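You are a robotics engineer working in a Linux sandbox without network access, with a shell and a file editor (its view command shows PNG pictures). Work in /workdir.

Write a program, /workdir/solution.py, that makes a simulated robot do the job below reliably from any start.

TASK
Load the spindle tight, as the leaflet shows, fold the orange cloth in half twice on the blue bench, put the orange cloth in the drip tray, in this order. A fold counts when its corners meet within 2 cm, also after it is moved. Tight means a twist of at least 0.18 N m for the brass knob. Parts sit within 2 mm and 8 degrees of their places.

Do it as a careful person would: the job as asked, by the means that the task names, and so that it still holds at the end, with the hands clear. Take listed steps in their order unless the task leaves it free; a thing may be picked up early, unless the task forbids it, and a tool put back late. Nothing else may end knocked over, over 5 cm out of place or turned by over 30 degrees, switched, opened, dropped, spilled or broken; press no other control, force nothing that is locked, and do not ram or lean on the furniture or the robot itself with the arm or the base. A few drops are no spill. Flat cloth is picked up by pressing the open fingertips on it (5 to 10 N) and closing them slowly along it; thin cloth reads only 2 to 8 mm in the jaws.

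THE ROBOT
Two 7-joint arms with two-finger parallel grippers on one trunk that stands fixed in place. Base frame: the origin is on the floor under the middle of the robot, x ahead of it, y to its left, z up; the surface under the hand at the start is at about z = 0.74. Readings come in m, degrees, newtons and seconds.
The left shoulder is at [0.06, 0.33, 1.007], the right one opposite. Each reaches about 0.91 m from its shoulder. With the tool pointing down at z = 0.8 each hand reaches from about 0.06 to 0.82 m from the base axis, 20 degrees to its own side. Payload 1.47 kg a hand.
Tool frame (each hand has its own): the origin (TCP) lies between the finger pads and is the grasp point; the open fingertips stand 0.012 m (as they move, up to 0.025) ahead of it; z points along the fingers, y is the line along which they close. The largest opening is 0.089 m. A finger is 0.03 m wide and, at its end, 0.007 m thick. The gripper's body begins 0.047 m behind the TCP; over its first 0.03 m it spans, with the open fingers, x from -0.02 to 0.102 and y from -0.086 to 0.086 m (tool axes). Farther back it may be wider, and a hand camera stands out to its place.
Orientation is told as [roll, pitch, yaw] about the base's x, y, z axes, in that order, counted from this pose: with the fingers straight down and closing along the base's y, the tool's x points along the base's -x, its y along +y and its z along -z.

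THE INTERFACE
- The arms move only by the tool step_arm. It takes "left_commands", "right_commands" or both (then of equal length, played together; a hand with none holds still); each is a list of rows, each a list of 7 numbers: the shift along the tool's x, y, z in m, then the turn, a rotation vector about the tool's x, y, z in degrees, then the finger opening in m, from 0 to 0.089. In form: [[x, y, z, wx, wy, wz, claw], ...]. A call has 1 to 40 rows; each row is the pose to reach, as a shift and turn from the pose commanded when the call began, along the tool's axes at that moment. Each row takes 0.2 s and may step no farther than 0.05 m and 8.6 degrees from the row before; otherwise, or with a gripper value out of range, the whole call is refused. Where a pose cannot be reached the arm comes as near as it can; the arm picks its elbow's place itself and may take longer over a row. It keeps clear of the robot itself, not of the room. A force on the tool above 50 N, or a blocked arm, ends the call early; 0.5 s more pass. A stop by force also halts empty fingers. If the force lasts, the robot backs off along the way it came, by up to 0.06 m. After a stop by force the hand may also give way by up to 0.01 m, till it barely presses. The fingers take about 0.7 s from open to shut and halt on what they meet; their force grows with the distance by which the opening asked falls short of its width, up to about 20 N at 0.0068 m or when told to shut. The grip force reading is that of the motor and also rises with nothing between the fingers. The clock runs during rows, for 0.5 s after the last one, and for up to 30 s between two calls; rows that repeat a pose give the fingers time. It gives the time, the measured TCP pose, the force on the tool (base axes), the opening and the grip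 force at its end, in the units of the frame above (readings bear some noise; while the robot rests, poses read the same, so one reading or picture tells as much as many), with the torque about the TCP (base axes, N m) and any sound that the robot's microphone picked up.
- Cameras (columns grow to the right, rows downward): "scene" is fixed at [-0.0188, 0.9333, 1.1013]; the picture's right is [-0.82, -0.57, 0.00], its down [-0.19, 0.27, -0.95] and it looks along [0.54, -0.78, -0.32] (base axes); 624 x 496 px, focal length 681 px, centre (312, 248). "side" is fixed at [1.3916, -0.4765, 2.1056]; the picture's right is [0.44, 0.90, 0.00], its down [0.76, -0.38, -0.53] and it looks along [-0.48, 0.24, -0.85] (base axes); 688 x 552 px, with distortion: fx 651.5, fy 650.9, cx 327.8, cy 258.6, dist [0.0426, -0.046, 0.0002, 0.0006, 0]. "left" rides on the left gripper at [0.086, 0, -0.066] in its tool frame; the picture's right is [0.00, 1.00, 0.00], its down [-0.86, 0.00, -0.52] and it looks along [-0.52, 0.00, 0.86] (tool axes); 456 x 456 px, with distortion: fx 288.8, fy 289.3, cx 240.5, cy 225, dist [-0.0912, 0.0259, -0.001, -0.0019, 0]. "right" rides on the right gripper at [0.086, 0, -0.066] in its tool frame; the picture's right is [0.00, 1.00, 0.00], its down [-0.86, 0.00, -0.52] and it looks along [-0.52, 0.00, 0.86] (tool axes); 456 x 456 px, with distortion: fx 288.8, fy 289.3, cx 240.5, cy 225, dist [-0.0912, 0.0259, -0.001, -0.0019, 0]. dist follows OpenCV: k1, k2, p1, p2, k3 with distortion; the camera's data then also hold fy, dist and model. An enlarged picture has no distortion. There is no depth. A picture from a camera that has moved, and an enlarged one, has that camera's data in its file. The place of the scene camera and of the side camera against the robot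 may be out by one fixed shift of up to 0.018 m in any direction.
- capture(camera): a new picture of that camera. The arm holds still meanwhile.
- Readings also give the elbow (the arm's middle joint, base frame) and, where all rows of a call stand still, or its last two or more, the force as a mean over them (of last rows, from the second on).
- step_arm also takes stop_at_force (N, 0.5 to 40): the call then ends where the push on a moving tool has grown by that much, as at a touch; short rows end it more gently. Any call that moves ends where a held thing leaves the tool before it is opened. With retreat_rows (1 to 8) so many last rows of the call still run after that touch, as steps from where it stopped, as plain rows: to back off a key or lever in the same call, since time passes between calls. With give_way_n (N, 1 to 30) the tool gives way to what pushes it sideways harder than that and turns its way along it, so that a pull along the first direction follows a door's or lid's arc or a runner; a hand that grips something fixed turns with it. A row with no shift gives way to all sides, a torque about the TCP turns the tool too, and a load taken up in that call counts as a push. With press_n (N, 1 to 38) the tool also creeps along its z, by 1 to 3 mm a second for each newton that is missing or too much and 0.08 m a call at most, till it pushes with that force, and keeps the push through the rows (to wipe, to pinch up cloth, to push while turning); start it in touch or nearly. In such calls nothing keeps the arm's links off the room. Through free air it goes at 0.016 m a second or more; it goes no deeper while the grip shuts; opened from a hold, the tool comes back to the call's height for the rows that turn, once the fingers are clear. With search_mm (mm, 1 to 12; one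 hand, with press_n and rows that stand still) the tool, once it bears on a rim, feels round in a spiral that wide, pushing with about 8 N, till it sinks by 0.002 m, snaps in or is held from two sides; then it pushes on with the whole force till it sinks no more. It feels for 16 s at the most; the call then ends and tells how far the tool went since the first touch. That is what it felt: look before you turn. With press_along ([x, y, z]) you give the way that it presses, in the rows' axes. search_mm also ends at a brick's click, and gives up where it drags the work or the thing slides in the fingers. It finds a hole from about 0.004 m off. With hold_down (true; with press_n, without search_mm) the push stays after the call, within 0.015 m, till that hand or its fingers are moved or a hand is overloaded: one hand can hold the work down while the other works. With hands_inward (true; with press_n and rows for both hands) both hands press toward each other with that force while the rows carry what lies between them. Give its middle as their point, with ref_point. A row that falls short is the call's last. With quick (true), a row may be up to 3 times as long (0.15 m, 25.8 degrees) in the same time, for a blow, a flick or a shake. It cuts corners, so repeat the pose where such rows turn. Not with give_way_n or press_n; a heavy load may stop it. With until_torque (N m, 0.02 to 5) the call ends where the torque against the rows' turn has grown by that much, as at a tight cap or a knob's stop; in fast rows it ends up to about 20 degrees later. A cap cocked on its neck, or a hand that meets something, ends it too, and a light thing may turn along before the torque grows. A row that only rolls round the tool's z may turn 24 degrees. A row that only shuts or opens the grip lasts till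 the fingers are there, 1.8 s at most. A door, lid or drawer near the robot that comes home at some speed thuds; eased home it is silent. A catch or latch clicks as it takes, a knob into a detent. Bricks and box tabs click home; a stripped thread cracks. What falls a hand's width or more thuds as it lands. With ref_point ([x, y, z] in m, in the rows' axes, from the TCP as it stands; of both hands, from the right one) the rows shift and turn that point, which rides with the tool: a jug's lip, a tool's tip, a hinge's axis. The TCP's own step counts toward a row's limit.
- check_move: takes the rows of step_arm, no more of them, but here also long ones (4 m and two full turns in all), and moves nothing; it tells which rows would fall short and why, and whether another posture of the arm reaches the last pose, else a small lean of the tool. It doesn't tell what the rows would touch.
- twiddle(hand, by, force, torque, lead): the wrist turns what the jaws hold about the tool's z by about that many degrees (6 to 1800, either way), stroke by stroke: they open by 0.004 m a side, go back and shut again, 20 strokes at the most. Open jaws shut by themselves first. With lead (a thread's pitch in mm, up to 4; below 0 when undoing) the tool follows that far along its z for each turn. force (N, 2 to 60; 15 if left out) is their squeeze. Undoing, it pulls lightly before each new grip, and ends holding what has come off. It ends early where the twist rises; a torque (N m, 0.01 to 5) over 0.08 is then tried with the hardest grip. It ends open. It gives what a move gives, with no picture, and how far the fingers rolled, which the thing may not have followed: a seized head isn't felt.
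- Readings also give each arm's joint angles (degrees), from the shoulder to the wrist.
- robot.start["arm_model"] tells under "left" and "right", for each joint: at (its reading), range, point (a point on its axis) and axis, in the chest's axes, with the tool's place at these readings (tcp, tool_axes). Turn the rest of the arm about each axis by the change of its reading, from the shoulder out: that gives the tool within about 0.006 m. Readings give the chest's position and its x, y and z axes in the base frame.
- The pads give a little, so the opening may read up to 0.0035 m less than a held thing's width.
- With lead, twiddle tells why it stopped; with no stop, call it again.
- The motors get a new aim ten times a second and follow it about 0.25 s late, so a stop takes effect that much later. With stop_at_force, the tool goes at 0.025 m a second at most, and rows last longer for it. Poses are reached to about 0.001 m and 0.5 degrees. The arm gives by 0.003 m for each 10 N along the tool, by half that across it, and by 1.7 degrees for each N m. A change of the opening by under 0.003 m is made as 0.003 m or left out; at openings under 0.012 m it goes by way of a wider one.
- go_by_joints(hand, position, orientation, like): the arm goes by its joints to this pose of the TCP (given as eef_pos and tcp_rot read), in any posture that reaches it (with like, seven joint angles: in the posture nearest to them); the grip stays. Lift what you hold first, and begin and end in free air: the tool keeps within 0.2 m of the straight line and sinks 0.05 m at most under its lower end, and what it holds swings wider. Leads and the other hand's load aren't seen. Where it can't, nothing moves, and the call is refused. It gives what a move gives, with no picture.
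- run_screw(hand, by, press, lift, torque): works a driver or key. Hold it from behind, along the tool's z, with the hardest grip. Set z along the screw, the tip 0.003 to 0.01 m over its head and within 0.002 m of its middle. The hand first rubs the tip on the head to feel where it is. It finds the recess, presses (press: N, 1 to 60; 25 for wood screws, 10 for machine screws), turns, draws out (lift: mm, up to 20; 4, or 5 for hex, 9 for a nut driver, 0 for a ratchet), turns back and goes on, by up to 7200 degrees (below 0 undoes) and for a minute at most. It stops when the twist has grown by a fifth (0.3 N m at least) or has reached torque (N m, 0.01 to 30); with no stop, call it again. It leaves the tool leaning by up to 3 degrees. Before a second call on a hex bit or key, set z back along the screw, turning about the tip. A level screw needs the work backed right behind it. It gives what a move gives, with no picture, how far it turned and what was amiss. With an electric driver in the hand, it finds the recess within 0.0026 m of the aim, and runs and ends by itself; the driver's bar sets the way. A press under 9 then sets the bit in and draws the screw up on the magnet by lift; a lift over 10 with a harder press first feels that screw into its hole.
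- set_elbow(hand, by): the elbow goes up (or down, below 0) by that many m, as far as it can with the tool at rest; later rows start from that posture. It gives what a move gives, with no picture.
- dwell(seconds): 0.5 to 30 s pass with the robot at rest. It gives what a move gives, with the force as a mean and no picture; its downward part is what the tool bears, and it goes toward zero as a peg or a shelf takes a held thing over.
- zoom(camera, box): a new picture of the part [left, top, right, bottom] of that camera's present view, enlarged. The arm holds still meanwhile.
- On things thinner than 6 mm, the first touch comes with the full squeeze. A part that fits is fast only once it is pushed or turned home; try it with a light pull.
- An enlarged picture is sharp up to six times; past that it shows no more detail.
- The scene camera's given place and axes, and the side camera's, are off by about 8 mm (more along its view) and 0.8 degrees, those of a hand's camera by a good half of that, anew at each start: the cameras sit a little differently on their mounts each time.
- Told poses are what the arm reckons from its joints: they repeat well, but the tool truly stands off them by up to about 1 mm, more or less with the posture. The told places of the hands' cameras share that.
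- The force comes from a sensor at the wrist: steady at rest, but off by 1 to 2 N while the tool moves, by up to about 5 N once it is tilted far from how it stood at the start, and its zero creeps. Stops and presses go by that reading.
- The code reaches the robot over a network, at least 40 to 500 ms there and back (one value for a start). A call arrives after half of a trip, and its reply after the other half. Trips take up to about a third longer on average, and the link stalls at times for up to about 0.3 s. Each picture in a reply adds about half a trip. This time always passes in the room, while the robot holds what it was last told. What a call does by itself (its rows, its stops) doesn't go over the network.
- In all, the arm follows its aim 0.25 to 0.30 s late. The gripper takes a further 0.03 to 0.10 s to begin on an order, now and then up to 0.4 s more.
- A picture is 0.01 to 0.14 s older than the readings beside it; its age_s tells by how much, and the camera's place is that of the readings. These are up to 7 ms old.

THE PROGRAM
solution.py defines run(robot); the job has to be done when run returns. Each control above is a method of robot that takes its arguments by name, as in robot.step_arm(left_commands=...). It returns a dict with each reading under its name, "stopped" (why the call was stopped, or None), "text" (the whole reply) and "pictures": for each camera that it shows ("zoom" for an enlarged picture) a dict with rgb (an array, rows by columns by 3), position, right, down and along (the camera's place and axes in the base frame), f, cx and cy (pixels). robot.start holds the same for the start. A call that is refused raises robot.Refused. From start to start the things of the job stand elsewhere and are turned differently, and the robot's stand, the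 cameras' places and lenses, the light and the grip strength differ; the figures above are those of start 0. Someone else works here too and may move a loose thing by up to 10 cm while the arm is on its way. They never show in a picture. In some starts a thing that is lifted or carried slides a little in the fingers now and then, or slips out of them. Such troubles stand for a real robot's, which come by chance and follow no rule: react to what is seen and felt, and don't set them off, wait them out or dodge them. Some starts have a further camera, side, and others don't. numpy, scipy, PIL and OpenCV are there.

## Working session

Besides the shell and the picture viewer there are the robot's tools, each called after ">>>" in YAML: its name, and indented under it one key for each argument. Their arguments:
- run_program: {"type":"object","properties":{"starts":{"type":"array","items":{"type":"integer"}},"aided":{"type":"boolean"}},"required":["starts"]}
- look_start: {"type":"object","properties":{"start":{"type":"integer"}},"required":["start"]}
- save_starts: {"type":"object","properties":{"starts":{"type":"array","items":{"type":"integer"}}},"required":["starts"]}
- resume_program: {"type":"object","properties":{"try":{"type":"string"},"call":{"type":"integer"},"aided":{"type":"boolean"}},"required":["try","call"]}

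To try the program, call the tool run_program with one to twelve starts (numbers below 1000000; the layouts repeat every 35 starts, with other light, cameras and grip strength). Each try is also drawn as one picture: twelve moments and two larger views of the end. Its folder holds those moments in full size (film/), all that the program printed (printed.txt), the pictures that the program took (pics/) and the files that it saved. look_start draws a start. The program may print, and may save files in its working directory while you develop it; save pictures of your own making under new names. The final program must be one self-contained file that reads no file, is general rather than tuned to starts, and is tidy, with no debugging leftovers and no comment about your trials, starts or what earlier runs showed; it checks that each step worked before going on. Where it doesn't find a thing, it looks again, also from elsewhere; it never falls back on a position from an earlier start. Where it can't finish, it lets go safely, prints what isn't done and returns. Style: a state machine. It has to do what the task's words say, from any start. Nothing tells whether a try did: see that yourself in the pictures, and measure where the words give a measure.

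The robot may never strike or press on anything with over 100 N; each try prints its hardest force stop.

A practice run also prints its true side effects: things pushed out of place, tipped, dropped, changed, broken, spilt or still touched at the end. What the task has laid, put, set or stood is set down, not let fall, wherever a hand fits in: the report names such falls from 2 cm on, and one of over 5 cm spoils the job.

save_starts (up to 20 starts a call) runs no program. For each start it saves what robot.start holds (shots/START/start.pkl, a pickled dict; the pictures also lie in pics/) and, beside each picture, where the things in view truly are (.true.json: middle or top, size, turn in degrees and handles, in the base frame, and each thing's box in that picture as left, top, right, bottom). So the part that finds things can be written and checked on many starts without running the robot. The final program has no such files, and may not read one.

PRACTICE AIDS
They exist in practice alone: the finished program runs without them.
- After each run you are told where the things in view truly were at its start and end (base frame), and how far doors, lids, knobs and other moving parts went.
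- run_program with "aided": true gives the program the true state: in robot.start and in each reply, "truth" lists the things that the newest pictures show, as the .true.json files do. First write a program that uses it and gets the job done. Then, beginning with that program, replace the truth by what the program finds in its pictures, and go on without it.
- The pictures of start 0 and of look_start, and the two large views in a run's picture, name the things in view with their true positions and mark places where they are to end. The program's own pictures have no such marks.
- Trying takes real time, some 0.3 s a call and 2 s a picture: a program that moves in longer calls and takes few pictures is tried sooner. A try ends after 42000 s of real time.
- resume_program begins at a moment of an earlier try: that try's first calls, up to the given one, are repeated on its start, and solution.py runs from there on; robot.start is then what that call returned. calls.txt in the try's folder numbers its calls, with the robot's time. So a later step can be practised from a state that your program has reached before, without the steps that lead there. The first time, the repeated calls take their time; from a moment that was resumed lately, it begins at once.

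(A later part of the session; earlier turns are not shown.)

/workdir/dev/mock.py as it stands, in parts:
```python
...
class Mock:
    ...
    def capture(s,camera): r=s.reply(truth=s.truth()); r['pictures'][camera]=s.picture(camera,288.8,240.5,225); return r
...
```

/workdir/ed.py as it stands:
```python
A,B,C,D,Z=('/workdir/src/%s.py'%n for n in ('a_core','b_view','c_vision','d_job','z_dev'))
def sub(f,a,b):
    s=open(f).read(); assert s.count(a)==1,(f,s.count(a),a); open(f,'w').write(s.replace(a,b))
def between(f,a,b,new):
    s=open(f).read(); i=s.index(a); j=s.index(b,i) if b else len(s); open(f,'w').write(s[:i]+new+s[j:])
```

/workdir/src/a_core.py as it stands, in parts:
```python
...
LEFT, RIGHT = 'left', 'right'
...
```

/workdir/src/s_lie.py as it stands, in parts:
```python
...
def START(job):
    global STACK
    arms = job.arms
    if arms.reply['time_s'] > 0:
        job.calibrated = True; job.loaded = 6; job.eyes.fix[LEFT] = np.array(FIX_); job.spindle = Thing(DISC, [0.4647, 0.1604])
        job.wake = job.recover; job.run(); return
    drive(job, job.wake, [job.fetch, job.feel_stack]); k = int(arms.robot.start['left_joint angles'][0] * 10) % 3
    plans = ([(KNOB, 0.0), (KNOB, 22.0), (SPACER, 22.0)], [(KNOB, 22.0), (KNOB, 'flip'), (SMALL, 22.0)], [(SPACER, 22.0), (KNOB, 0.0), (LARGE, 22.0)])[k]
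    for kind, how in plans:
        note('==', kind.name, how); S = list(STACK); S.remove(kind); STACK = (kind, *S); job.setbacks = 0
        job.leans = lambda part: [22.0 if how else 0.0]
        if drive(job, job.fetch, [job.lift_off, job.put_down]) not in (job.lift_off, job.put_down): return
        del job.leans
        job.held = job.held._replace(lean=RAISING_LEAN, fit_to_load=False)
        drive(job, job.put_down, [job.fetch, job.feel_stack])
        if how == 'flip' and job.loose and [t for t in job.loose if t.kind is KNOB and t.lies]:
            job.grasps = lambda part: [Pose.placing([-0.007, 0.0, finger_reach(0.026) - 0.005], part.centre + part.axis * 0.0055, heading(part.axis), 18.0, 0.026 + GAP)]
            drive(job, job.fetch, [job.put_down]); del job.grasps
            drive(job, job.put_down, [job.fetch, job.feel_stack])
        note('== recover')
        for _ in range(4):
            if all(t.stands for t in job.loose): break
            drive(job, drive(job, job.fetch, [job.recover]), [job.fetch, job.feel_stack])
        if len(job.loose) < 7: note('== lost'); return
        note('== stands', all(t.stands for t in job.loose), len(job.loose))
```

```bash
cd /workdir; sed -n 1,380p src/d_job.py
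```

```text
# ---------------------------------------------------------------------------------------------
# The job
# ---------------------------------------------------------------------------------------------

# Where the left hand looks from: the point under its gaze, its lean and its turn from the shoulder.
OUTLOOKS = (((0.56, 0.25), -31, 180), ((0.36, 0.25), -12, 180), ((0.62, 0.02), -31, 180),
            ((0.52, 0.44), -22, 180), ((0.36, 0.34), -31, 100), ((0.36, -0.02), -12, 180),
            ((0.36, 0.18), -31, 260), ((0.56, -0.22), -31, 180))
MOST_SETBACKS = 10                  # in a row, with no progress between them
BITES = (0.04, 0.047, 0.054, 0.061)  # openings to try in turn on the loose edges of two layers
GAP = 0.016                         # how much wider than a part the fingers open round it
YAWS = np.arange(0.0, 360.0, 10.0)
RAISING_LEAN = -58.0                # tips a fallen part up far enough for it to settle on its foot
HOLDING_LEAN = -64.0                # keeps the hand on the spindle's foot under the other hand
LOW_REACH = 0.46                    # a hand that leans so far gets no nearer to its shoulder


class Job:
    """A state machine: each state does one step, checks it and returns the next state."""

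    def __init__(self, robot):
        self.arms = Arms(robot)
        self.eyes = Eyes(self.arms)
        self.calibrated = False
        self.views, self.loose, self.spindle, self.leaflet = [], [], None, None
        self.held, self.loaded, self.tight = None, 0, False
        self.cloth = Cloth(np.array([0.48, -0.07, BENCH]), 0.0, CLOTH_SIDE, CLOTH_SIDE)
        self.folds, self.stowed, self.setbacks = 0, False, 0

    def run(self):
        state, best = self.wake, (0, False, 0)
        while state:
            try:
                state = state()
            except (Trouble, ValueError) as trouble:
                print(f'{state.__name__}: {trouble}')
                state = self.recover
            progress = (self.loaded, self.tight, self.folds)
            if progress > best:
                self.setbacks, best = 0, progress
            if state == self.recover:
                self.setbacks += 1
                state = self.recover if self.setbacks <= MOST_SETBACKS else self.give_up

    def next_step(self):
        if not self.calibrated:
            return self.calibrate
        if self.held:
            return self.put_down
        if self.loaded < len(STACK):
            return self.feel_stack if STACK[self.loaded] in self.missing() else self.fetch
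        return self.hold_base

    def recover(self):
        self.free_hands()
        return self.inspect_cloth if self.tight else self.survey

    def give_up(self):
        for step in (self.free_hands, lambda: self.held and self.put_down()):
            try:
                step()
            except Trouble as trouble:
                print(f'letting go: {trouble}')
        missing = [(self.tight, 'the spindle is not loaded tight'),
                   (self.folds == 2, 'the cloth is not folded twice'),
                   (self.stowed, 'the cloth is not in the drip tray')]
        print('Not done: ' + '; '.join(text for done, text in missing if not done) + '.')

    # ----- moving about -----

    @property
    def stack_top(self):
        return BENCH + DISC.height + sum(kind.height for kind in STACK[:self.loaded])

    def stack_distance(self, points):
        posts, top = [(0.005, SHAFT_TIP)], BENCH
        for kind in (DISC, *STACK[:self.loaded]):
            top += kind.height
            posts.append((kind.radius, top))
        apart = np.hypot(*(points - self.spindle.place)[:, :2].T)
        return min(np.maximum(apart - radius, points[:, 2] - top).min() for radius, top in posts)

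    def clearance(self, pose, but=None):
        """The least distance between the hand and the things round it."""
        points = pose.outline()
        posts = [(thing.place, thing.kind.radius + 0.004 * (not thing.stands), BENCH + thing.height)
                 for thing in self.loose if thing is not but]
        posts += [(shoulder, 0.07, 1.1) for shoulder in self.arms.shoulder.values()]
        gaps = [np.maximum(np.hypot(*(points - place)[:, :2].T) - radius, points[:, 2] - top).min()
                for place, radius, top in posts]
        if self.spindle and self.spindle is not but:
            gaps.append(self.stack_distance(points))
        return min(gaps + ([self.leaflet.distance(points)] if self.leaflet else []))

    def within_reach(self, hand, pose):
        return self.arms.reaches(hand, pose) and self.arms.reaches(hand, self.above(pose))

    def has_room(self, pose, but):
        return self.within_reach(LEFT, pose) and self.clearance(pose, but) > 0.004

    def choose(self, poses, but=None, room=0.02):
        """The left hand's pose with the most room; after a setback, one from another side if it can."""
        def merit(pose):
            return (min(self.clearance(pose, but), room) - 2e-4 * abs(pose.lean)
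                    - 1e-5 * abs(pose.yaw - liked) - 0.03 * np.linalg.norm(pose.point - aim.point))

        aim = self.arms.aim[LEFT]
        liked = self.arms.wound(LEFT, aim._replace(yaw=aim.yaw + 100 * self.setbacks)).yaw
        best = max((self.arms.wound(LEFT, pose) for pose in poses if self.within_reach(LEFT, pose)),
                   key=merit, default=None)
        if best is None or self.clearance(best, but) < 0:
            raise Trouble('there is no room for the hand')
        return best

    @staticmethod
    def above(pose, height=TRAVEL):
        tips = pose.point + pose.axes[:, 2] * finger_reach(pose.width)
        return pose.moved(UP * max(0.0, height - tips[2]))

    def travel(self, hand, goal):
        """Lifts the hand clear of everything and takes it over its goal."""
        self.arms.take_reading(hand)
        height = TRAVEL + (0.012 if self.held or self.loaded == len(STACK) else 0.0)
        self.arms.go(hand, self.above(self.arms.aim[hand], height),
                     self.above(self.arms.wound(hand, goal), height))

    def carry_low(self, goal):
        """Takes the left hand over its goal by the lowest way that is clear."""
        def room(way):
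            return min(0.012, *(self.clearance(way[0].toward(way[1], share)) for share in np.linspace(0, 1, 16)))

        ways = [(self.above(self.arms.aim[LEFT], height), self.above(goal, height))
                for height in np.linspace(BENCH + 0.05, TRAVEL + 0.012, 9)]
        self.arms.go(LEFT, *max(ways, key=room), step=0.025)

    def park(self, hand):
        return Pose(self.arms.shoulder[hand] + [0.26, 0.12 * SIDE[hand], 0.05], 180.0, 0.0,
                    self.arms.aim[hand].width)

    def come_in_low(self, pose):
        """Swings the right hand into the posture that holds it nearly level, above and short of a pose."""
        room = np.linalg.norm((pose.point - self.arms.shoulder[RIGHT])[:2]) - LOW_REACH
        self.arms.swing(RIGHT, pose.moved(UP * 0.2 + direction(pose.yaw) * np.clip(room, 0.0, 0.15)), wrist=-55)

    def leave_low(self):
        """Takes the load off the nearly level right hand, draws it back and swings it upright."""
        arms = self.arms
        for _ in range(6):
            arms.move(RIGHT, arms.aim[RIGHT].moved(UP * 0.007), step=0.004, hold=2)
            if arms.lift_force(RIGHT) < 2.5:
                break
        arms.take_reading(RIGHT)
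        pose, back = arms.aim[RIGHT], direction(arms.aim[RIGHT].yaw)
        arms.go(RIGHT, pose.moved(UP * 0.008), pose.moved(UP * 0.015 + back * 0.05), step=0.012)
        room = np.linalg.norm((pose.point - arms.shoulder[RIGHT])[:2]) - LOW_REACH
        arms.go(RIGHT, pose.moved(UP * 0.2 + back * np.clip(room, 0.0, 0.08)))
        arms.swing(RIGHT, self.park(RIGHT))

    def free_hands(self):
        """Lifts both hands into free air. A part stays in the fingers, anything else is let go."""
        arms = self.arms
        if self.held and not self.grips(self.held.width):
            self.held = None
        for hand in (LEFT, RIGHT):
            arms.take_reading(hand)
            if not (hand == LEFT and self.held):
                arms.grip(hand, min(arms.width(hand) + 0.016, 0.089))
            if hand == RIGHT and arms.aim[hand].lean < -45:
                self.leave_low()
            else:
                arms.move(hand, self.above(arms.aim[hand], TRAVEL + 0.012), step=0.02)
        arms.call('set_elbow', hand=LEFT, by=0.3)
        self.travel(RIGHT, self.park(RIGHT))

    # ----- finding things -----

    def wake(self):
        for hand in (RIGHT, LEFT):
            self.arms.swing(hand, self.park(hand))
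        return self.survey

    def overlook(self, hand, point, lean=-CAMERA_TILT, turn=180):
        """A picture of the surroundings of a point, from high above it."""
        yaw = self.arms.azimuth(hand, point) + turn
        sight = np.array([-np.sin(np.radians(CAMERA_TILT)), 0.0, np.cos(np.radians(CAMERA_TILT))])
        pose = Pose.placing(CAMERA_PLACE + 0.43 * sight, at(point, BENCH), yaw, lean,
                            self.arms.aim[hand].width if self.held else 0.089)
        for back in sorted(np.arange(-0.1, 0.3, 0.02), key=abs):
            if self.arms.reaches(hand, pose.moved(direction(yaw) * back)):
                self.travel(hand, pose.moved(direction(yaw) * back))
                return self.eyes.look(hand)
        raise Trouble('that place is out of sight')

    def missing(self):
        """The kinds of the parts that should lie loose on the bench and have not been seen."""
        kinds = list(STACK[self.loaded + bool(self.held):])
        for thing in self.loose:
            if thing.kind in kinds:
                kinds.remove(thing.kind)
        return kinds

    def is_new(self, view, spot, spindle_seen):
        """Whether a spot is open to the eye and not taken by a known thing."""
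        sight = view.sight_line(spot + UP * 0.01)
        return not (cdist(sight[:85], self.arms.aim[LEFT].outline()).min() < 0.009
                    or self.leaflet and self.leaflet.distance(sight) < 0.002
                    or spindle_seen and self.stack_distance(sight) < 0.002
                    or any(np.linalg.norm(thing.place - spot) < thing.kind.radius + 0.008
                           for thing in self.loose))

    def survey(self):
        """Looks the bench over, from further places for as long as something is missing."""
        self.views, self.loose, spindle_seen = [], [], False
        for point, lean, turn in OUTLOOKS:
            view = self.overlook(LEFT, point, lean, turn)
            self.views.append(view)
            if len(self.views) == 1 or not self.leaflet:
                self.leaflet = find_leaflet(view, np.array([0.68, 0.23, BENCH])) or self.leaflet
            spots = find_spots(view, at(point, BENCH), 0.36)
            if self.spindle and not spindle_seen:
                spots.insert(0, self.spindle.place)
            for spot in spots:
                if self.is_new(view, spot, spindle_seen) and (self.missing() or not spindle_seen):
                    close_up = self.eyes.close_up(LEFT, spot + UP * 0.01, 0.055)
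                    thing = identify(close_up, spot)
                    if thing and thing.kind is DISC:
                        self.spindle, spindle_seen = thing, True
                        self.loose = [part for part in self.loose if self.stack_distance(
                            view.sight_line(part.centre)) > 0]
                    elif thing and thing.kind in self.missing():
                        thing.way_from_cloth = way_from_cloth(close_up, thing)
                        self.loose.append(thing)
            if spindle_seen and self.leaflet and not self.missing():
                return self.next_step()
        if not (spindle_seen and self.leaflet):
            raise Trouble('the spindle or its leaflet is nowhere to be seen')
        return self.next_step()

    def spot(self, thing, reach=0.012):
        """Looks closely at a thing and brings its place up to date."""
        view = self.eyes.close_up(LEFT, thing.centre, thing.kind.radius + reach + 0.015)
        found = (find_lying(view, [thing.kind], thing.place, reach, thing.axis) if thing.lies
                 else find_standing(view, thing.kind, thing.place, reach))
        if not found or found.stands != thing.stands:
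            raise Trouble(f'the {thing.kind.name} is not where it was')
        thing.place, thing.axis = found.place, found.axis
        return view

    def calibrate(self):
        """Finds how the left camera sits by taking it round a stator, high up and low down."""
        def poses(thing, height, stations):
            azimuth = self.arms.azimuth(LEFT, thing.place)
            round_it = [Pose.tips(at(thing.place, height) + direction(azimuth + 90) * aside,
                                  azimuth + turn, 0.0, 0.03) for turn, aside in stations]
            return [pose for pose in round_it if self.within_reach(LEFT, pose)
                    and min(self.clearance(pose), self.clearance(self.above(pose))) > 0.02]

        def rounds(thing):
            return (poses(thing, TRAVEL, ((70, 0.0), (180, -0.06), (180, 0.06), (290, 0.0))),
                    poses(thing, BENCH + 0.055, ((290, 0.0), (180, 0.0), (70, 0.0))))

        stators = [thing for thing in self.loose if thing.kind in STATORS and thing.stands]
        stator = max(stators, default=None, key=lambda thing: sum(map(len, rounds(thing))) - abs(
            np.linalg.norm(thing.place - self.arms.shoulder[LEFT]) - 0.52))
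        if not stator or len(rounds(stator)[0]) < 3:
            raise Trouble('no stator stands free enough to set the camera by')
        sightings = []
        for which in (0, 1):
            for pose in rounds(stator)[which]:
                self.travel(LEFT, pose)
                self.arms.go(LEFT, self.arms.wound(LEFT, pose), hold=2)
                sightings.append((self.spot(stator, 0.025), stator.place + UP * stator.height))
            stator.place = self.eyes.calibrate(LEFT, sightings)
        self.calibrated = True
        return self.survey

    # ----- loading the spindle -----

    def grips(self, width):
        return abs(self.arms.width(LEFT) - width) < 0.004

    def check_hold(self):
        if not self.grips(self.held.width):
            raise Trouble(f'the {self.held.kind.name} has left the fingers')

    def foot(self):
        return self.arms.point(LEFT) + self.arms.axes(LEFT) @ self.held.foot

    def leans(self, part):
        """The leans at which to take a standing part. Leaning lets the shaft pass beside the palm."""
        def can_plumb(point, but):
            width = 2 * part.kind.radius
            return any(self.has_room(Pose.tips(point, yaw, 0.0, width), but) for yaw in YAWS)

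        if part.kind is KNOB:
            return [0.0] if can_plumb(part.centre, part) or part.place[2] > BENCH else [22.0]
        high_enough = self.stack_top > SHAFT_TIP - 0.07
        return [0.0, 22.0] if high_enough and can_plumb(at(self.spindle.place, self.stack_top), self.spindle) else [22.0]

    def grasps(self, part):
        """The poses that take a part to load it or, if it has fallen over, to stand it up."""
        kind, width = part.kind, 2 * part.kind.radius
        reach = finger_reach(width)
        if part.stands:
            return [Pose.placing([0.0, 0.0, reach],
                                 part.place + UP * (0.011 if kind is KNOB else 0.0068 if lean else 0.003),
                                 yaw, lean, width + GAP) for yaw, lean in product(YAWS, self.leans(part))]
        if kind is KNOB:
            head = at(part.place + part.axis * KNOB_NECK_HEIGHT / 2, BENCH + kind.radius)
            return [Pose.placing([-0.003, 0.0, reach - 0.005], head, yaw, 18.0, width + GAP)
                    for yaw in ([heading(part.axis) + 180] if part.lies else YAWS)]
        return [Pose.placing([-0.007, 0.0, reach - 0.005], part.centre, heading(part.axis) + turn, 0.0,
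                             width + GAP) for turn in (0, 180)]

    @staticmethod
    def makeshift_grasps(part):
        """Other poses that grip a lying part, good only for carrying it to a freer place."""
        kind, yaw, width = part.kind, heading(part.axis), 2 * part.kind.radius
        middle = at(part.place + part.axis * KNOB_NECK_HEIGHT / 2 * (kind is KNOB), BENCH + 0.003)
        across = [Pose.tips(middle, yaw + turn, lean, width).opened(width + GAP)
                  for turn, lean in product((0, 180), (0.0, 22.0, -22.0, -40.0))]
        by_ends = [Pose.placing([offset, 0.0, finger_reach(kind.height) - depth], part.centre, yaw + turn,
                                lean, kind.height + GAP) for turn in (90, 270)
                   for offset, depth, lean in ((-0.013, 0.005, 0.0), (0.013, 0.005, 0.0), (0.0, 0.001, 22.0))]
        return across if part.axis[2] else across + by_ends

    def fetch(self):
        """Picks up the next part. One that has fallen over is to be stood up, or first moved clear."""
        arms, kind = self.arms, STACK[self.loaded]
        options = [thing for thing in self.loose if thing.kind is kind]
        if not options:
            raise Trouble(f'the {kind.name} is nowhere to be seen')
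        part = min(options, key=lambda thing: (thing.stands, np.linalg.norm(thing.place - self.spindle.place)))
        makeshift = part.lies and not any(self.has_room(pose, part) for pose in self.grasps(part))
        grasps, out = self.makeshift_grasps if makeshift else self.grasps, part.way_from_cloth
        sidelong = [pose for pose in grasps(part) if out is not None and abs(direction(pose.yaw) @ out) > 0.97
                    and self.has_room(pose.moved(out * 0.03), part) and self.within_reach(LEFT, pose)]
        grasp = self.choose(sidelong or grasps(part), but=part)
        self.travel(LEFT, grasp)
        for height in (0.025, 0.01):
            self.spot(part)
            grasp = min((arms.wound(LEFT, pose) for pose in grasps(part)),
                        key=lambda pose: abs(pose.yaw - grasp.yaw) + abs(pose.lean - grasp.lean)
                        + np.linalg.norm(pose.point - grasp.point))
            arms.settle(LEFT, self.above(grasp, BENCH + part.height + height))
        if sidelong:
            # Coming in from the side, the fingers push the cloth's edge away and do not clamp it.
            beside = grasp.moved(out * 0.03 - UP * 0.001)
            arms.go(LEFT, self.above(beside, BENCH + part.height + 0.01), beside,
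                    beside.moved(-out * 0.04), step=0.008)
        if not self.seize(part, grasp, makeshift):
            raise Trouble(f'the fingers missed the {kind.name}')
        self.loose.remove(part)
        return self.lift_off if self.held.fit_to_load else self.put_down

    def seize(self, part, grasp, makeshift=False):
        """Goes down round a part and shuts the fingers; tells whether they hold it."""
        arms, kind, width = self.arms, part.kind, grasp.width - GAP
        if arms.move(LEFT, grasp, stop_at_force=6):
            raise Trouble('the fingers met something')
        arms.grip(LEFT, width - 0.008 if kind is not KNOB else width - 0.012)
        if self.grips(width):
            foot, lean = part.place, grasp.lean
            if not (part.stands or makeshift):
                foot, lean = part.centre + direction(grasp.yaw) * kind.height / 2, RAISING_LEAN
            self.held = Hold(kind, width, arms.axes(LEFT).T @ (foot - arms.point(LEFT)) * [1, 0, 1],
                             lean, part.stands and not (kind is KNOB and lean))
        return bool(self.held)

    def lift_off(self):
        self.arms.go(LEFT, self.above(self.arms.aim[LEFT], TRAVEL + 0.012), step=0.025)
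        self.check_hold()
        return self.hold_base if self.held.kind is KNOB else self.thread

    def carrying(self, place, height, yaw=None):
        """The pose that has the held part's foot at this height over a place."""
        aim = self.arms.aim[LEFT]
        return Pose.placing(self.held.foot, at(place, height), aim.yaw if yaw is None else yaw,
```

```bash
cd /workdir; sed -n 381,721p src/d_job.py
```

```text
                            self.held.lean, aim.width)

    def put_down(self):
        """Stands the held part on a free patch of the bench, with the hand side-on to its arm."""
        def is_free(place):
            patch = grid(place, 0.045, 0.005)
            vacated = np.linalg.norm(patch - self.foot(), axis=2) < 0.04
            return any(np.maximum(view.sample(view.bench, patch), vacated).mean() > 0.97 for view in self.views)

        arms, poses = self.arms, []
        turn = 90 if arms.turn(LEFT, arms.aim[LEFT]) < 180 else 270
        for place in grid(np.array([0.56, 0.18, BENCH]), 0.24, 0.02).reshape(-1, 3):
            pose = self.carrying(place, BENCH, arms.azimuth(LEFT, place) + turn)
            if (0.34 < np.linalg.norm((place - arms.shoulder[LEFT])[:2]) < 0.62
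                    and np.linalg.norm(place - self.spindle.place) > 0.11
                    and self.stack_distance(arms.wrist(LEFT, pose)[None]) > 0.1 and is_free(place)):
                poses.append(pose)
        pose = self.choose(poses, room=0.025)
        self.carry_low(pose)
        arms.go(LEFT, pose.moved(UP * 0.025), step=0.025, hold=1)
        if not arms.move(LEFT, pose.moved(-UP * 0.012), stop_at_force=2.5):
            raise Trouble('the part did not touch down')
        self.check_hold()
        arms.grip(LEFT, self.held.width + 0.02)
        self.held = None
        return self.recover

    def line_up(self, yaw):
        """Brings the held part just over the tip of the shaft."""
        self.travel(LEFT, self.carrying(self.spindle.place, SHAFT_TIP, yaw))
        self.arms.settle(LEFT, self.carrying(self.spindle.place, SHAFT_TIP + 0.015))
        self.spot(self.spindle)

    def lower_to(self, height):
        """Lowers the held part straight down; tells whether it touched something."""
        touched = self.arms.move(LEFT, self.arms.aim[LEFT].moved(UP * (height - self.foot()[2])),
                                 stop_at_force=3.5)
        self.check_hold()
        return bool(touched)

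    def feel_for_hole(self):
        aim = self.arms.aim[LEFT]
        self.arms.move(LEFT, aim, hold=3, press_n=5, search_mm=4, press_along=(aim.axes.T @ -UP).tolist())
        self.check_hold()

    def slide_down_shaft(self):
        self.arms.settle(LEFT, self.carrying(self.spindle.place, SHAFT_TIP + 0.005))
        height = np.inf
        for _ in range(6):
            if not self.lower_to(self.stack_top - 0.008):
                raise Trouble('the part found no seat')
            if self.foot()[2] < self.stack_top + 0.009:
                return
            if self.foot()[2] > height - 0.002:
                self.feel_for_hole()
            height = self.foot()[2]
        raise Trouble('the part does not go down the shaft')

    def thread(self):
        seat = self.choose([self.carrying(self.spindle.place, self.stack_top, yaw)
                            for yaw in YAWS], but=self.spindle)
        self.line_up(seat.yaw)
        self.slide_down_shaft()
        return self.release

    def release(self):
        """Leaves the part on its seat and checks that the spindle stands there."""
        arms, seat = self.arms, at(self.foot(), BENCH)
        arms.grip(LEFT, self.held.width + 0.012)
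        self.held, self.loaded, self.spindle.place = None, self.loaded + 1, seat.copy()
        arms.go(LEFT, self.above(arms.aim[LEFT]), step=0.025)
        self.spot(self.spindle, 0.03)
        if np.linalg.norm(self.spindle.place - seat) > 0.008:
            self.loaded -= 1
            raise Trouble('the part stands beside the shaft')
        return self.fetch

    def feel_stack(self):
        """A part that is missing from the bench may have fallen onto the shaft."""
        arms, kind = self.arms, STACK[self.loaded]
        part = Thing(kind, self.spindle.place)
        part.place[2] = SHAFT_TIP - 0.002 if kind is KNOB else self.stack_top
        grasp = self.choose(self.grasps(part), but=self.spindle)
        self.travel(LEFT, grasp)
        self.spot(self.spindle)
        if self.seize(part, grasp.moved(at(self.spindle.place - part.place, 0.0))):
            return self.release if kind is not KNOB else self.lift_off
        self.free_hands()
        return self.fetch

    def hold_base(self):
        """The right hand's fingertips press on the foot of the spindle, either side of the stack."""
        arms = self.arms
        azimuth = arms.azimuth(RIGHT, self.spindle.place)
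        self.travel(LEFT, self.choose([Pose.tips(at(self.spindle.place, TRAVEL), azimuth + turn, 0.0,
                                                 arms.aim[LEFT].width) for turn in (150, 180, 210)]))
        self.spot(self.spindle)
        ahead = direction(azimuth)
        hold = Pose.placing([-0.015, 0.0, finger_reach(0.054)],
                            at(self.spindle.place, BENCH + DISC.height) - ahead * 0.016,
                            azimuth + 180, HOLDING_LEAN, 0.054)
        self.come_in_low(hold)
        arms.settle(RIGHT, hold.moved(UP * 0.008 - ahead * 0.07))
        self.spot(self.spindle, 0.003)
        if arms.move(RIGHT, hold.moved(UP * 0.008), stop_at_force=4):
            raise Trouble('the right hand met the stack')
        arms.move(RIGHT, hold.moved(-UP * 0.006), stop_at_force=3)
        if abs(arms.point(RIGHT)[2] - hold.point[2]) > 0.004:
            raise Trouble('the right hand missed the foot of the spindle')
        arms.move(RIGHT, arms.aim[RIGHT], hold=8, press_n=20, hold_down=True,
                  press_along=(hold.axes.T @ -UP).tolist())
        if arms.lift_force(RIGHT) < 12:
            raise Trouble('the right hand does not hold the spindle down')
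        return self.start_knob if self.held else self.screw_down

    def resists_pull(self, free):
        """Whether the knob stays on the shaft under a light pull."""
        arms, start, height = self.arms, self.arms.aim[LEFT], self.foot()[2]
        for rise in np.arange(0.003, 0.012, 0.002):
            arms.move(LEFT, start.moved(UP * rise), hold=2)
            self.check_hold()
            if self.foot()[2] > height + 0.003:
                return False
            if arms.lift_force(LEFT) < free - 3.5:
                arms.move(LEFT, start.moved(UP * 0.001))
                return True
        return False

    def start_knob(self):
        arms = self.arms
        for attempt in range(3):
            self.line_up(arms.azimuth(RIGHT, self.spindle.place) + 180)
            wound_up = arms.azimuth(LEFT, self.spindle.place) + 340
            for height in (0.015, 0.005):
                arms.settle(LEFT, self.carrying(self.spindle.place, SHAFT_TIP + height, wound_up))
            free = arms.lift_force(LEFT)
            if not self.lower_to(SHAFT_TIP - 0.01):
                raise Trouble('the knob missed the shaft')
            if attempt:
                self.feel_for_hole()
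            for _ in range(2):
                arms.move(LEFT, arms.aim[LEFT]._replace(yaw=arms.aim[LEFT].yaw - 150), press_n=4)
                self.check_hold()
            if self.resists_pull(free):
                self.spindle.place = at(self.foot(), BENCH)
                self.held, self.loaded = None, len(STACK)
                arms.grip(LEFT, 0.04)
                return self.screw_down
        raise Trouble('the knob does not take the thread')

    def twiddle(self, angle, torque, force):
        """Turns the knob in; tells whether the twist rose to `torque`."""
        arms, place = self.arms, self.spindle.place
        arms.go(LEFT, Pose.placing([0.0, 0.0, finger_reach(2 * KNOB.radius)], at(place, SHAFT_TIP + 0.006),
                                   arms.azimuth(LEFT, place) + 280, 0.0, 0.04))
        reply = arms.call('twiddle', hand=LEFT, by=angle, torque=torque, force=force, lead=THREAD_PITCH_MM)
        arms.take_reading(LEFT)
        return 'rose to the torque' in (reply['stopped'] or '')

    def screw_down(self):
        arms = self.arms
        if not (any(self.twiddle(1000, 0.1, 15) for _ in range(4))
                and any(self.twiddle(120, 0.21, 60) for _ in range(2))):
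            raise Trouble('the knob does not come tight')
        self.twiddle(120, 0.3, 60)
        top = Pose.tips(at(self.spindle.place, self.stack_top), arms.aim[LEFT].yaw, 0.0, 0.006)
        arms.go(LEFT, top.opened(0.04).moved(UP * 0.018), top.moved(UP * 0.012), hold=3)
        arms.move(LEFT, top.moved(-UP * 0.005), stop_at_force=2.5)
        note('knob top', arms.point(LEFT)[2] - top.point[2])
        if arms.point(LEFT)[2] > top.point[2] + 0.0035:
            raise Trouble('the knob is stuck short of the stack')
        self.tight = True
        arms.go(LEFT, self.above(arms.aim[LEFT], TRAVEL + 0.03))
        self.leave_low()
        self.spot(self.spindle)
        return self.inspect_cloth

    # ----- folding the cloth -----

    def inspect_cloth(self):
        """Looks at the cloth and tells from its outline how far the folding has got."""
        stages = (((1, 1), self.fold_once), ((0.5, 1), self.fold_again), ((0.5, 0.5), self.stow))
        for lean in (-CAMERA_TILT, -22.0, -12.0):
            near = self.cloth.middle
            view = self.overlook(LEFT, near - 0.05 * direction(self.arms.azimuth(LEFT, near)), lean)
            cloth = find_cloth(view, near, 0.002 * 2 ** self.folds)
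            tag(view, 'cloth', cloth=cloth and tuple(cloth))
            if cloth:
                self.cloth, self.views = cloth, [view]
                for folds, (shares, step) in enumerate(stages):
                    if cloth.measures(*shares) and np.linalg.norm(cloth.middle - near) < 0.08:
                        self.folds = folds
                        return step
        raise Trouble('the cloth does not lie squarely')

    def pinch(self, poses, press, least, shift=np.zeros(3)):
        """Presses the open fingers on the cloth, shuts them slowly along it and lifts it a little.

        With all the layers between the fingers, the opening reads more than `least`.
        """
        arms = self.arms
        for hand in sorted(poses):
            self.travel(hand, poses[hand])
        for hand, pose in poses.items():
            arms.settle(hand, pose.moved(UP * 0.03))
            margin = (0.006 if hand == LEFT else 0.015) + 0.003 * self.setbacks
            if cloth_has_moved(self.views[0], self.eyes.look(hand), margin, 0.014 * self.folds):
                raise Trouble('the cloth is not where it was')
        if arms.play({hand: [pose.moved(UP * 0.012)] for hand, pose in poses.items()}, stop_at_force=6):
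            raise Trouble('the fingers met something')
        arms.play({hand: [arms.aim[hand]] for hand in poses}, hold=6, press_n=press)
        shut = {hand: arms.aim[hand].moved(shift).opened(0.0) for hand in poses}
        if arms.play({hand: [shut[hand]] for hand in poses}, ramp=12, hold=2, press_n=press):
            arms.play({hand: [shut[hand]] for hand in poses}, hold=2)
        for _ in range(3):
            if not arms.play({hand: [shut[hand].moved(UP * 0.019)] for hand in poses}, step=0.02, hold=2):
                break
        for hand in poses:
            arms.take_reading(hand)
        note('pinch', [arms.width(hand) for hand in poses])
        if not all(least < arms.width(hand) < 0.009 for hand in poses):
            arms.play({hand: [shut[hand].moved(UP * 0.003)] for hand in poses}, step=0.01)
            arms.play({hand: [arms.aim[hand]] for hand in poses}, hold=3, press_n=press)
            arms.play({hand: [arms.aim[hand].moved(-shift).opened(pose.width)] for hand, pose in poses.items()},
                      ramp=8, hold=2, press_n=press)
            raise Trouble('the fingers did not catch all the layers of the cloth')

    def drape(self, grips, way, stations, width=0.0, **options):
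        """Takes the hands through (distance along `way`, height) stations, counted from `grips`."""
        self.arms.sweep({hand: [pose.moved(way * far + UP * high).opened(width) for far, high in stations]
                         for hand, pose in grips.items()}, **options)

    def fold_once(self):
        """Lifts the cloth by its middle line, so that it hangs double, and lays it down that way."""
        arms, cloth = self.arms, self.cloth
        grips = {}
        for hand, side in SIDE.items():
            middle, length = cloth_across(self.views[0], cloth.middle + cloth.left * side * (cloth.width / 2 - 0.018),
                                          cloth.yaw)
            if abs(length - CLOTH_SIDE) > 0.015:
                raise Trouble('an edge of the cloth is hidden or rucked')
            grips[hand] = arms.wound(hand, Pose.tips(middle - cloth.ahead * 0.0015, cloth.yaw + 90 * side, 0.0, 0.04))
        self.pinch(grips, 7, 0.0012)
        way, crease = -cloth.ahead, np.clip(cloth.middle[0] - 0.41, 0.03, 0.13)
        grips = {hand: grips[hand].moved(way * crease + cloth.left * side * 0.003) for hand, side in SIDE.items()}
        self.drape(grips, way, [(-crease, 0.153)], step=0.02)
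        self.drape(grips, way, [(-0.178, 0.155)], step=0.02, hold=2)
        self.drape(grips, way, [(-0.035, 0.017), (0.0, 0.005)], step=0.015)
        self.drape(grips, way, [(0.01, 0.005), (0.03, 0.008)], width=0.02, ramp=3)
        arms.sweep({hand: [self.above(arms.aim[hand].opened(0.03))] for hand in grips})
        self.travel(RIGHT, self.park(RIGHT))
        self.cloth = cloth._replace(middle=cloth.middle + way * (crease - 0.05))
        return self.inspect_cloth

    def fold_again(self):
        """The same across the strip. The far hand pinches at the open edge to catch both layers."""
        def feasibility(plan):
            poses = [(hand, pose.moved(way * far + UP * high)) for hand, pose in plan[0].items()
                     for far, high in ((0.0, 0.0), (plan[1] - 0.14, 0.16), (plan[1] + 0.075, 0.15))]
            return sum(arms.reaches(hand, pose) and self.clearance(pose) > 0.01 for hand, pose in poses)

        arms, cloth, way = self.arms, self.cloth, -self.cloth.left
        edge = cloth.middle + cloth.ahead * cloth.length / 2 + cloth.left * 0.002
        poses = (Pose.tips(edge - cloth.ahead * 0.147, cloth.yaw, 18.0, 0.04),
                 Pose.tips(edge - cloth.ahead * 0.011, cloth.yaw + 180, 0.0, BITES[self.setbacks % len(BITES)]))
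        roles = [{hand: arms.wound(hand, pose) for hand, pose in zip(hands, poses)}
                 for hands in ((LEFT, RIGHT), (RIGHT, LEFT))]
        grips, shift = max(product(roles, (0.0, 0.03, 0.06)), key=feasibility)
        note('plan', list(grips), shift, feasibility((grips, shift)))
        self.pinch(grips, 9, 0.003)
        self.drape(grips, way, [(0.0, 0.157)], step=0.02)
        grips = {hand: pose.moved(way * shift) for hand, pose in grips.items()}
        self.drape(grips, way, [(-0.14, 0.157)], step=0.02, hold=3)
        self.drape(grips, way, [(-0.12, 0.132), (-0.066, 0.117), (-0.006, 0.057), (0.035, 0.012)], step=0.012)
        self.drape(grips, way, [(0.035, 0.012)], width=0.022, hold=1)
        self.drape(grips, way, [(0.065, 0.022), (0.065, 0.13)], width=0.022, step=0.015, hold=1)
        self.travel(RIGHT, self.park(RIGHT))
        self.cloth = cloth._replace(middle=cloth.middle + way * (shift - 0.025))
        return self.inspect_cloth

    def see_tray(self):
        near = np.array([0.5, -0.42, BENCH])
        for lean in (-CAMERA_TILT, -22.0, -12.0):
            view = self.overlook(RIGHT, near - [0.04, 0.0, 0.0], lean)
            tray = find_tray(view, near)
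            tag(view, 'tray', tray=tray)
            if tray and np.linalg.norm(tray[0] - near) < 0.12:
                return tray
            near = tray[0] if tray else near
        raise Trouble('the drip tray is nowhere to be seen')

    def stow(self):
        """Draws the folded cloth by its crease over the tray's rim."""
        arms, cloth = self.arms, self.cloth
        self.travel(LEFT, self.park(LEFT))
        centre, turn = self.see_tray()
        left, yaw = cloth.left, cloth.yaw + 180
        start = cloth.middle - left * (cloth.width / 2 - 0.027)
        self.pinch({RIGHT: arms.wound(RIGHT, Pose.tips(start - left * 0.02, yaw, 0.0, 0.04))}, 4, 0.0038,
                   left * 0.02)
        way = direction(turn - 90)
        end = centre + way * 0.05
        pull = 0.4 * np.linalg.norm(end - start)
        knots = np.array([start, start - left * pull * 0.5, end - way * pull * 1.3, end])
        path = []
        for t in np.linspace(0, 1, 12):
            point = np.array([(1 - t) ** 3, 3 * (1 - t) ** 2 * t, 3 * (1 - t) * t * t, t ** 3]) @ knots
            path.append(arms.wound(RIGHT, Pose.tips(at(point, BENCH + min(0.048, 0.024 + t * 0.6)),
                                                    yaw + (turn + 180 - yaw) * min(1, 1.5 * t), 0.0, 0.0)))
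        arms.go(RIGHT, *path, step=0.015)
        down = Pose.tips(at(end + way * 0.01, BENCH + 0.018), path[-1].yaw, 0.0, 0.0)
        arms.go(RIGHT, down, step=0.01)
        arms.grip(RIGHT, 0.03)
        arms.go(RIGHT, down.opened(0.03).moved(way * 0.02 + UP * 0.02))
        self.cloth = cloth._replace(middle=centre)
        return self.inspect_tray

    def inspect_tray(self):
        near = self.cloth.middle
        view = self.overlook(RIGHT, near - 0.04 * direction(self.arms.azimuth(RIGHT, near)))
        tray, cloth = find_tray(view, near), find_cloth(view, near, 0.012)
        tag(view, 'cloth', cloth=cloth and tuple(cloth), tray=tray)
        if not (tray and cloth):
            raise Trouble('the cloth is not to be seen in the tray')
        self.cloth = cloth
        corners = np.array([cloth.middle + cloth.ahead * cloth.length * a + cloth.left * cloth.width * b
                            for a, b in product((-0.5, 0.5), repeat=2)])
        sides = np.array([direction(tray[1]), direction(tray[1] + 90)])
        note('in tray', np.abs((corners - tray[0]) @ sides.T).max())
        if np.abs((corners - tray[0]) @ sides.T).max() > TRAY_SIDE / 2:
            raise Trouble('the cloth hangs over the rim of the tray')
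        self.stowed = True
        if not cloth.measures(0.5, 0.5, 0.014):
            self.folds = 0
            return self.give_up
        print('The spindle is loaded tight and the folded cloth lies in the drip tray.')
        return None


def run(robot):
    Job(robot).run()
```

```bash
cd /workdir; cat src/z_dev.py; cat src/s_res.py; cat bld mall l2 lc l3
```

```text
import pickle, traceback, builtins
np.set_printoptions(precision=4, suppress=True, linewidth=200)
LOG = open('dbg.txt', 'w'); TRACE = open('trace.txt', 'w'); PICS = []; STATE = {}
NAMES = {'dipping spindle': DISC, 'white spacer': SPACER, 'large stator': LARGE, 'medium stator': MEDIUM, 'small stator': SMALL, 'brass knob': KNOB}
def note(*a): builtins.print(*[round(float(x), 4) if isinstance(x, (float, np.floating)) else x for x in a], file=LOG, flush=True)
def print(*a): note('PRINT', *a)
def mm(x): return np.round(np.asarray(x, float) * 1000, 1).tolist()
def tag(view, name, **k):
    view.picture['log'].update(tag=name, **k); T = view.picture.get('truth') or []
    if name == 'cloth' and k['cloth']:
        c = Cloth(*k['cloth']); s = f'cloth {np.round(c.middle[:2], 3)} yaw {c.yaw:.0f} size {mm([c.length, c.width])}'
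        for t in T:
            if t['name'] == 'orange cloth':
                C = (np.array(t['own_corners']) - c.middle) @ np.array([c.ahead, c.left]).T; D = np.linalg.norm(np.array(t['own_corners'])[:, None] - np.array(t['own_corners']), axis=2)
                s += f' own {np.round(C * 1000).astype(int).tolist()} near {np.sort(D, 1)[:, 1].max() * 1000:.0f} far {D.max() * 1000:.0f}'
        note(s)
    if k.get('tray'):
        for t in T:
            if t['name'] == 'drip tray' and 'centre' in t: note('tray', np.round(k['tray'][0][:2], 3), k['tray'][1], 'err', mm((k['tray'][0] - t['centre'])[:2]), round((k['tray'][1] - t['yaw'] + 45) % 90 - 45))
class Spy:
    def __init__(s, robot): s.r = robot; s.start = robot.start; s.Refused = robot.Refused; s.n = 0; s.last = robot.start
    def __getattr__(s, name):
        def call(**k):
            try: r = getattr(s.r, name)(**k)
            except s.Refused as e: note('REFUSED', name, str(e)[:300]); raise
            s.n += 1
            if 'left_eef_pos' in r:
                s.last = r
                for h in ('left', 'right'):
                    if h + '_commands' in k or k.get('hand') == h: builtins.print(s.n, r['time_s'], name, h[0], len(k.get(h + '_commands', [])), {a: b for a, b in k.items() if a in ('press_n', 'stop_at_force', 'search_mm')} or '', r[h + '_eef_pos'], r[h + '_tcp_rot'], r[h + '_wrist_force'], r[h + '_gripper_width'], r[h + '_grip_force'], [round(x) for x in r[h + '_joint angles']], (r['stopped'] or '')[:40], file=TRACE, flush=True)
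            if r.get('stopped') and 'as much as was asked' not in r['stopped'] and name != 'twiddle': note('  !', s.n, r['stopped'][:120])
            if name == 'twiddle': note('  twiddle', k['by'], k['torque'], r.get('fingers rolled'), (r['stopped'] or '')[-28:], round(r['left_joint angles'][6]))
            for x in r['text'].split('\n'):
                if x.startswith('sound') or 'heard' in x or 'microphone' in x: note('  sound', s.n, x[:100])
            if 'search_mm' in k: note('  search', s.n, [x for x in r['text'].split('\n') if not x.startswith(('left_', 'right_', 'time_s', 'chest')) and 'joints allow' not in x])
            if name in ('capture', 'zoom'):
                p = r['pictures'][k['camera'] if name == 'capture' else 'zoom']; p['truth'] = r.get('truth')
                e = dict(n=s.n, cam=k['camera'], kind_of=name, box=k.get('box'), state=STATE.get('state'), fix=STATE['job'].eyes.fix[k['camera']].copy() if k['camera'] in (LEFT, RIGHT) else None, pic={a: b for a, b in p.items() if a not in ('rgb', 'truth')}, png=cv2.imencode('.png', p['rgb'])[1], truth=r.get('truth'),
                         read={a: b for a, b in s.last.items() if a.startswith(('left', 'right'))}); PICS.append(e); p['log'] = e
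            return r
        return call
def nearest(T, kind, place): return min((t for t in T or [] if NAMES.get(t['name']) is kind), key=lambda t: np.linalg.norm((t['centre'] - place)[:2]), default=None)
def traced(f):
    def g(self):
        STATE['state'] = f.__name__; note(f'[{self.arms.robot.n}]', f.__name__, self.arms.reply['time_s']); r = f(self)
        if f.__name__ == 'calibrate': x = self.eyes.fix[LEFT]; note('fix', mm(x[:3]), np.round(np.degrees(x[3:]), 2))
        if f.__name__ == 'survey':
            T = [t for v in self.views for t in v.picture['truth'] or []]; E = [(th, nearest(T, th.kind, th.place)) for th in self.loose + [self.spindle]]
            note('seen', len(self.views), 'views', len(self.loose), 'missing', [k.name for k in self.missing()], 'maxerr', max([round(1000 * np.linalg.norm((th.place - t['centre'])[:2])) for th, t in E if t] + [0]), [(th.kind.name, np.round(th.place[:2], 3), np.round(th.axis, 2), t and t['tilt']) for th, t in E if not th.stands or t and 10 < t['tilt'] < 170] or '')
        return r
    g.__name__ = f.__name__; return g
for _n in ('wake recover give_up survey calibrate fetch put_down feel_stack thread hold_base start_knob screw_down inspect_cloth fold_once fold_again stow inspect_tray spread').split():
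    if hasattr(Job, _n): setattr(Job, _n, traced(getattr(Job, _n)))
_spot, _identify, _slide = Job.spot, identify, Job.slide_down_shaft
def spot(self, thing, reach=0.012):
    guess = thing.place.copy(); n = len(PICS)
    try: return _spot(self, thing, reach)
    finally:
        e = PICS[-1]; e.update(tag='locate', kind=thing.kind.name, guess=guess, found=thing.place.copy(), axis=thing.axis); t = nearest(e['truth'], thing.kind, guess)
        if t and self.calibrated:
            err = (thing.place - t['centre'])[:2]; STATE.setdefault('errs', []).append(np.linalg.norm(err))
            if np.linalg.norm(err) > 0.002: note('  spot err', e['n'], thing.kind.name, mm(err))
        if self.held and e['truth']:
            t = min((t for t in e['truth'] if NAMES.get(t['name']) is self.held.kind and t['centre'][2] > 0.85), key=lambda t: np.linalg.norm(t['centre'] - self.foot()), default=None)
            if t:
                err = np.array(t['centre']) - UP * self.held.kind.height / 2 - self.foot()
                if np.linalg.norm(err) > 0.0025 or t['tilt'] > 2: note('  held err', mm(err), t['tilt'])
Job.spot = spot
def identify(view, guess):
    r = _identify(view, guess); view.picture['log'].update(tag='identify', guess=guess, kind=r and r.kind.name); return r
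def slide(self):
    _slide(self); STATE.setdefault('seats', []).append(self.foot()[2] - self.stack_top)
Job.slide_down_shaft = slide
def run(robot):
    spy = Spy(robot); job = STATE['job'] = Job(spy)
    try: (START(job) if 'START' in globals() else job.run())
    except Exception:
        note('\n'.join(x for x in traceback.format_exc().split('\n') if x.strip(' ~^'))[-400:])
    note('seats', mm(STATE.get('seats', [])), 'spot errs', mm(np.percentile(STATE.get('errs', [0]), [50, 100])), 'time', job.arms.reply['time_s'], 'pics', len(PICS))
    pickle.dump(PICS, open('log.pkl', 'wb'))
def START(job):
    arms = job.arms; job.tight = job.calibrated = True; job.loaded = 7; job.folds = 1; H = (LEFT, RIGHT)
    job.eyes.fix[LEFT] = np.array(FIX_); job.spindle = Thing(DISC, [0.582, 0.078]); job.cloth = Cloth(np.array([0.462, -0.185, BENCH]), -7.0, 0.1495, 0.3)
    for h in H: arms.aim[h] = arms.aim[h].opened(0.0)
    arms.play({h: [arms.aim[h].opened(0.04)] for h in H}, ramp=8, hold=2, press_n=9); job.misses = 1
    job.wake = job.recover; job.run()
FIX_ = [-0.00034541778775460145, -0.005354683960439201, 0.007323512262988944, -0.0063156327345329595, 5.6811345926277303e-05, 0.0012737123000903326]
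#!/bin/bash
# bld file...: joins src files into solution.py
cd /workdir; f=""; for a in "$@"; do f="$f src/$a.py"; done; cat $f > solution.py; python3 -m py_compile solution.py
#!/bin/bash
# mall [events]: the mock on all layouts
cd /workdir; export OMP_NUM_THREADS=1 OPENBLAS_NUM_THREADS=1
one() { n=$1; shift; MOCKDIR=/tmp/mock$n python3 dev/mock.py $n "$@" >/tmp/mock_$n.out 2>&1; echo "$n $(grep -c put_down /tmp/mock$n/dbg.txt)p $(grep '^plan' /tmp/mock$n/dbg.txt | tail -1 | sed "s/plan \['\(.\)[^]]*\]/\1/") $(grep 'PRINT\|rror\|Traceback' /tmp/mock$n/dbg.txt | sed 's/PRINT The spindle is loaded.*/OK/; s/PRINT //' | uniq -c | sed 's/^ *1 //; s/^ *//' | tr '\n' ';' | cut -c1-200)"; }
export -f one; seq 0 34 | xargs -P2 -I{} bash -c "one {} $*" | sort -n | tr '\n' '|'
#!/bin/bash
cd /workdir; ./lg $1 "twiddle|seen . views . missing \[\] maxerr [0-9]\$|it sank|misfit [01]\.|far 41|fix |knob top -?0.000|tray \[|sound|held thing left the tool; the|spindle is loaded tight and${2:+|$2}" | sed 's/^ *//; s/the left tool went since the first touch: //; s/\[\([0-9]*\)\][a-z_]* /\1 /; s/, /,/g' | cut -c1-130
#!/bin/bash
# lc RUN: cloth summary
for d in /workdir/runs/$1_*; do echo "${d##*start}: $(grep -v '^\[\|^seats\|^tray\|^plan\|^  File\|^    ' $d/dbg.txt | sed 's/own.*near/near/; s/cloth \[[^]]*\] //; s/pinch //; s/PRINT The spindle is loaded.*/OK/; s/0\.00/./g; s/size //; s/stopped in row.*held thing.*/LEFT/' | tr '\n' ';' | cut -c1-${2:-300})"; done
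#!/bin/bash
# l3 RUN: compact recovery logs
for d in /workdir/runs/$1_start*; do echo "## ${d##*start}"; awk '/^\[/{if($2!="recover"&&$2!="survey")printf "%s%s ",$1,substr($2,1,5);next}/calibration|^fix|^seats|twiddle|^== recover/{next}{print substr($0,1,190)}' $d/dbg.txt | sed 's/array//g; s/maxerr/e/; s/ missing \[\]//; s/; the commanded pose.*//; s/seen //; s/ views/v/; s/stopped in row/row/; s/[][()]//g; s/  */ /g' | head -${2:-40} | tr '\n' '|'; echo; done
```

```bash
cd /workdir; python3 - <<'E'
from ed import *
sub('src/s_lie.py', "job.calibrated = True; job.loaded = 6;", "arms.robot.start['pictures'] = dict(arms.robot.capture(camera=LEFT)['pictures'], **arms.robot.capture(camera=RIGHT)['pictures']); job.calibrated = True; job.loaded = 6;")
E
./bld a_core b_view c_vision d_job z_dev s_lie; cat runs/053_start28/trace.txt | cut -c1-200
```

```text
1 276.0 step_arm l 1  [0.2736, 0.2466, 0.8616] [0.0, -21.7, -130.0] [-0.3, 0.8, -0.7] 0.0304 0.0 [22, -32, -17, 164, 11, 59, 52] 
2 277.4 step_arm l 4  [0.2732, 0.2468, 0.9256] [0.1, -21.6, -130.0] [-0.3, 0.5, -0.3] 0.0304 0.1 [20, -40, -15, 157, 10, 73, 56] 
3 278.2 step_arm r 1  [0.3197, -0.4498, 1.0569] [0.0, -0.3, -179.8] [-0.2, 0.4, 0.5] 0.0888 0.0 [-25, -38, 0, 135, 0, 83, -25] 
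4 279.0 step_arm r 1  [0.3197, -0.4498, 1.057] [0.0, -0.3, -179.8] [-0.2, 0.3, 0.4] 0.0888 0.0 [-25, -38, 0, 135, 0, 83, -25] 
5 280.1 set_elbow l 0  [0.2733, 0.2467, 0.9251] [0.0, -21.7, -130.0] [-0.1, 0.6, -0.8] 0.0304 0.0 [4, -38, 0, 157, 18, 75, 48] 
6 281.1 step_arm r 2  [0.3199, -0.4499, 1.0569] [0.1, 0.4, -179.8] [-0.3, 0.1, 0.5] 0.0888 0.0 [-25, -38, 0, 136, 0, 82, -25] 
7 284.1 step_arm l 12  [0.5219, 0.2565, 1.0689] [0.0, 31.0, 171.0] [0.0, 0.6, 0.7] 0.0888 0.1 [12, -24, -3, 136, -2, 37, 2] 
```

>>> resume_program:
  try: "050_start28"
  call: 220
  aided: true

```text
start 28: the program ran to its end; ended at 699 s after 170 calls; force stops 0; side effects: none; picture: runs/054_start28/film.png
truly, at the start (base frame, m): dipping spindle middle [0.468, 0.16, 0.795], turned -137.0 degrees; white spacer middle [0.455, 0.373, 0.747], turned -92.0 degrees; large stator middle [0.364, 0.342, 0.75], turned -133.0 degrees; white spacer middle [0.391, 0.241, 0.747], turned 40.0 degrees; medium stator middle [0.563, 0.316, 0.748], turned -68.0 degrees; white spacer middle [0.253, 0.128, 0.747], turned 50.0 degrees; small stator middle [0.566, 0.452, 0.747], turned -155.0 degrees; brass knob middle [0.27, 0.24, 0.751], turned -23.0 degrees; orange cloth middle [0.426, -0.094, 0.741], its own corners [[0.264, 0.036, 0.741], [0.291, -0.251, 0.741], [0.588, -0.224, 0.741], [0.558, 0.058, 0.741]], 100% lying open; blue bench top [0.55, -0.05, 0.74], turned -90.0 degrees; drip tray top [0.461, -0.418, 0.744], turned -124.0 degrees; leaflet middle [0.719, 0.277, 0.873], turned -87.0 degrees; drip tray middle [0.461, -0.418, 0.75], turned -124.0 degrees
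truly, at the end (base frame, m): dipping spindle middle [0.468, 0.164, 0.795], turned -137.0 degrees; white spacer middle [0.468, 0.163, 0.789], turned -93.0 degrees; large stator middle [0.469, 0.164, 0.772], turned -133.0 degrees; white spacer middle [0.468, 0.163, 0.755], turned 39.0 degrees; medium stator middle [0.469, 0.164, 0.804], turned -72.0 degrees; white spacer middle [0.469, 0.163, 0.82], turned 49.0 degrees; small stator middle [0.468, 0.164, 0.834], turned 170.0 degrees; brass knob middle [0.468, 0.164, 0.853], turned 155.0 degrees; orange cloth middle [0.464, -0.425, 0.748], its own corners [[0.562, -0.399, 0.748], [0.557, -0.398, 0.747], [0.555, -0.406, 0.745], [0.557, -0.401, 0.75]], 27% lying open; blue bench top [0.55, -0.05, 0.74], turned -90.0 degrees; drip tray top [0.461, -0.418, 0.744], turned -124.0 degrees; drip tray middle [0.461, -0.418, 0.75], turned -124.0 degrees
```

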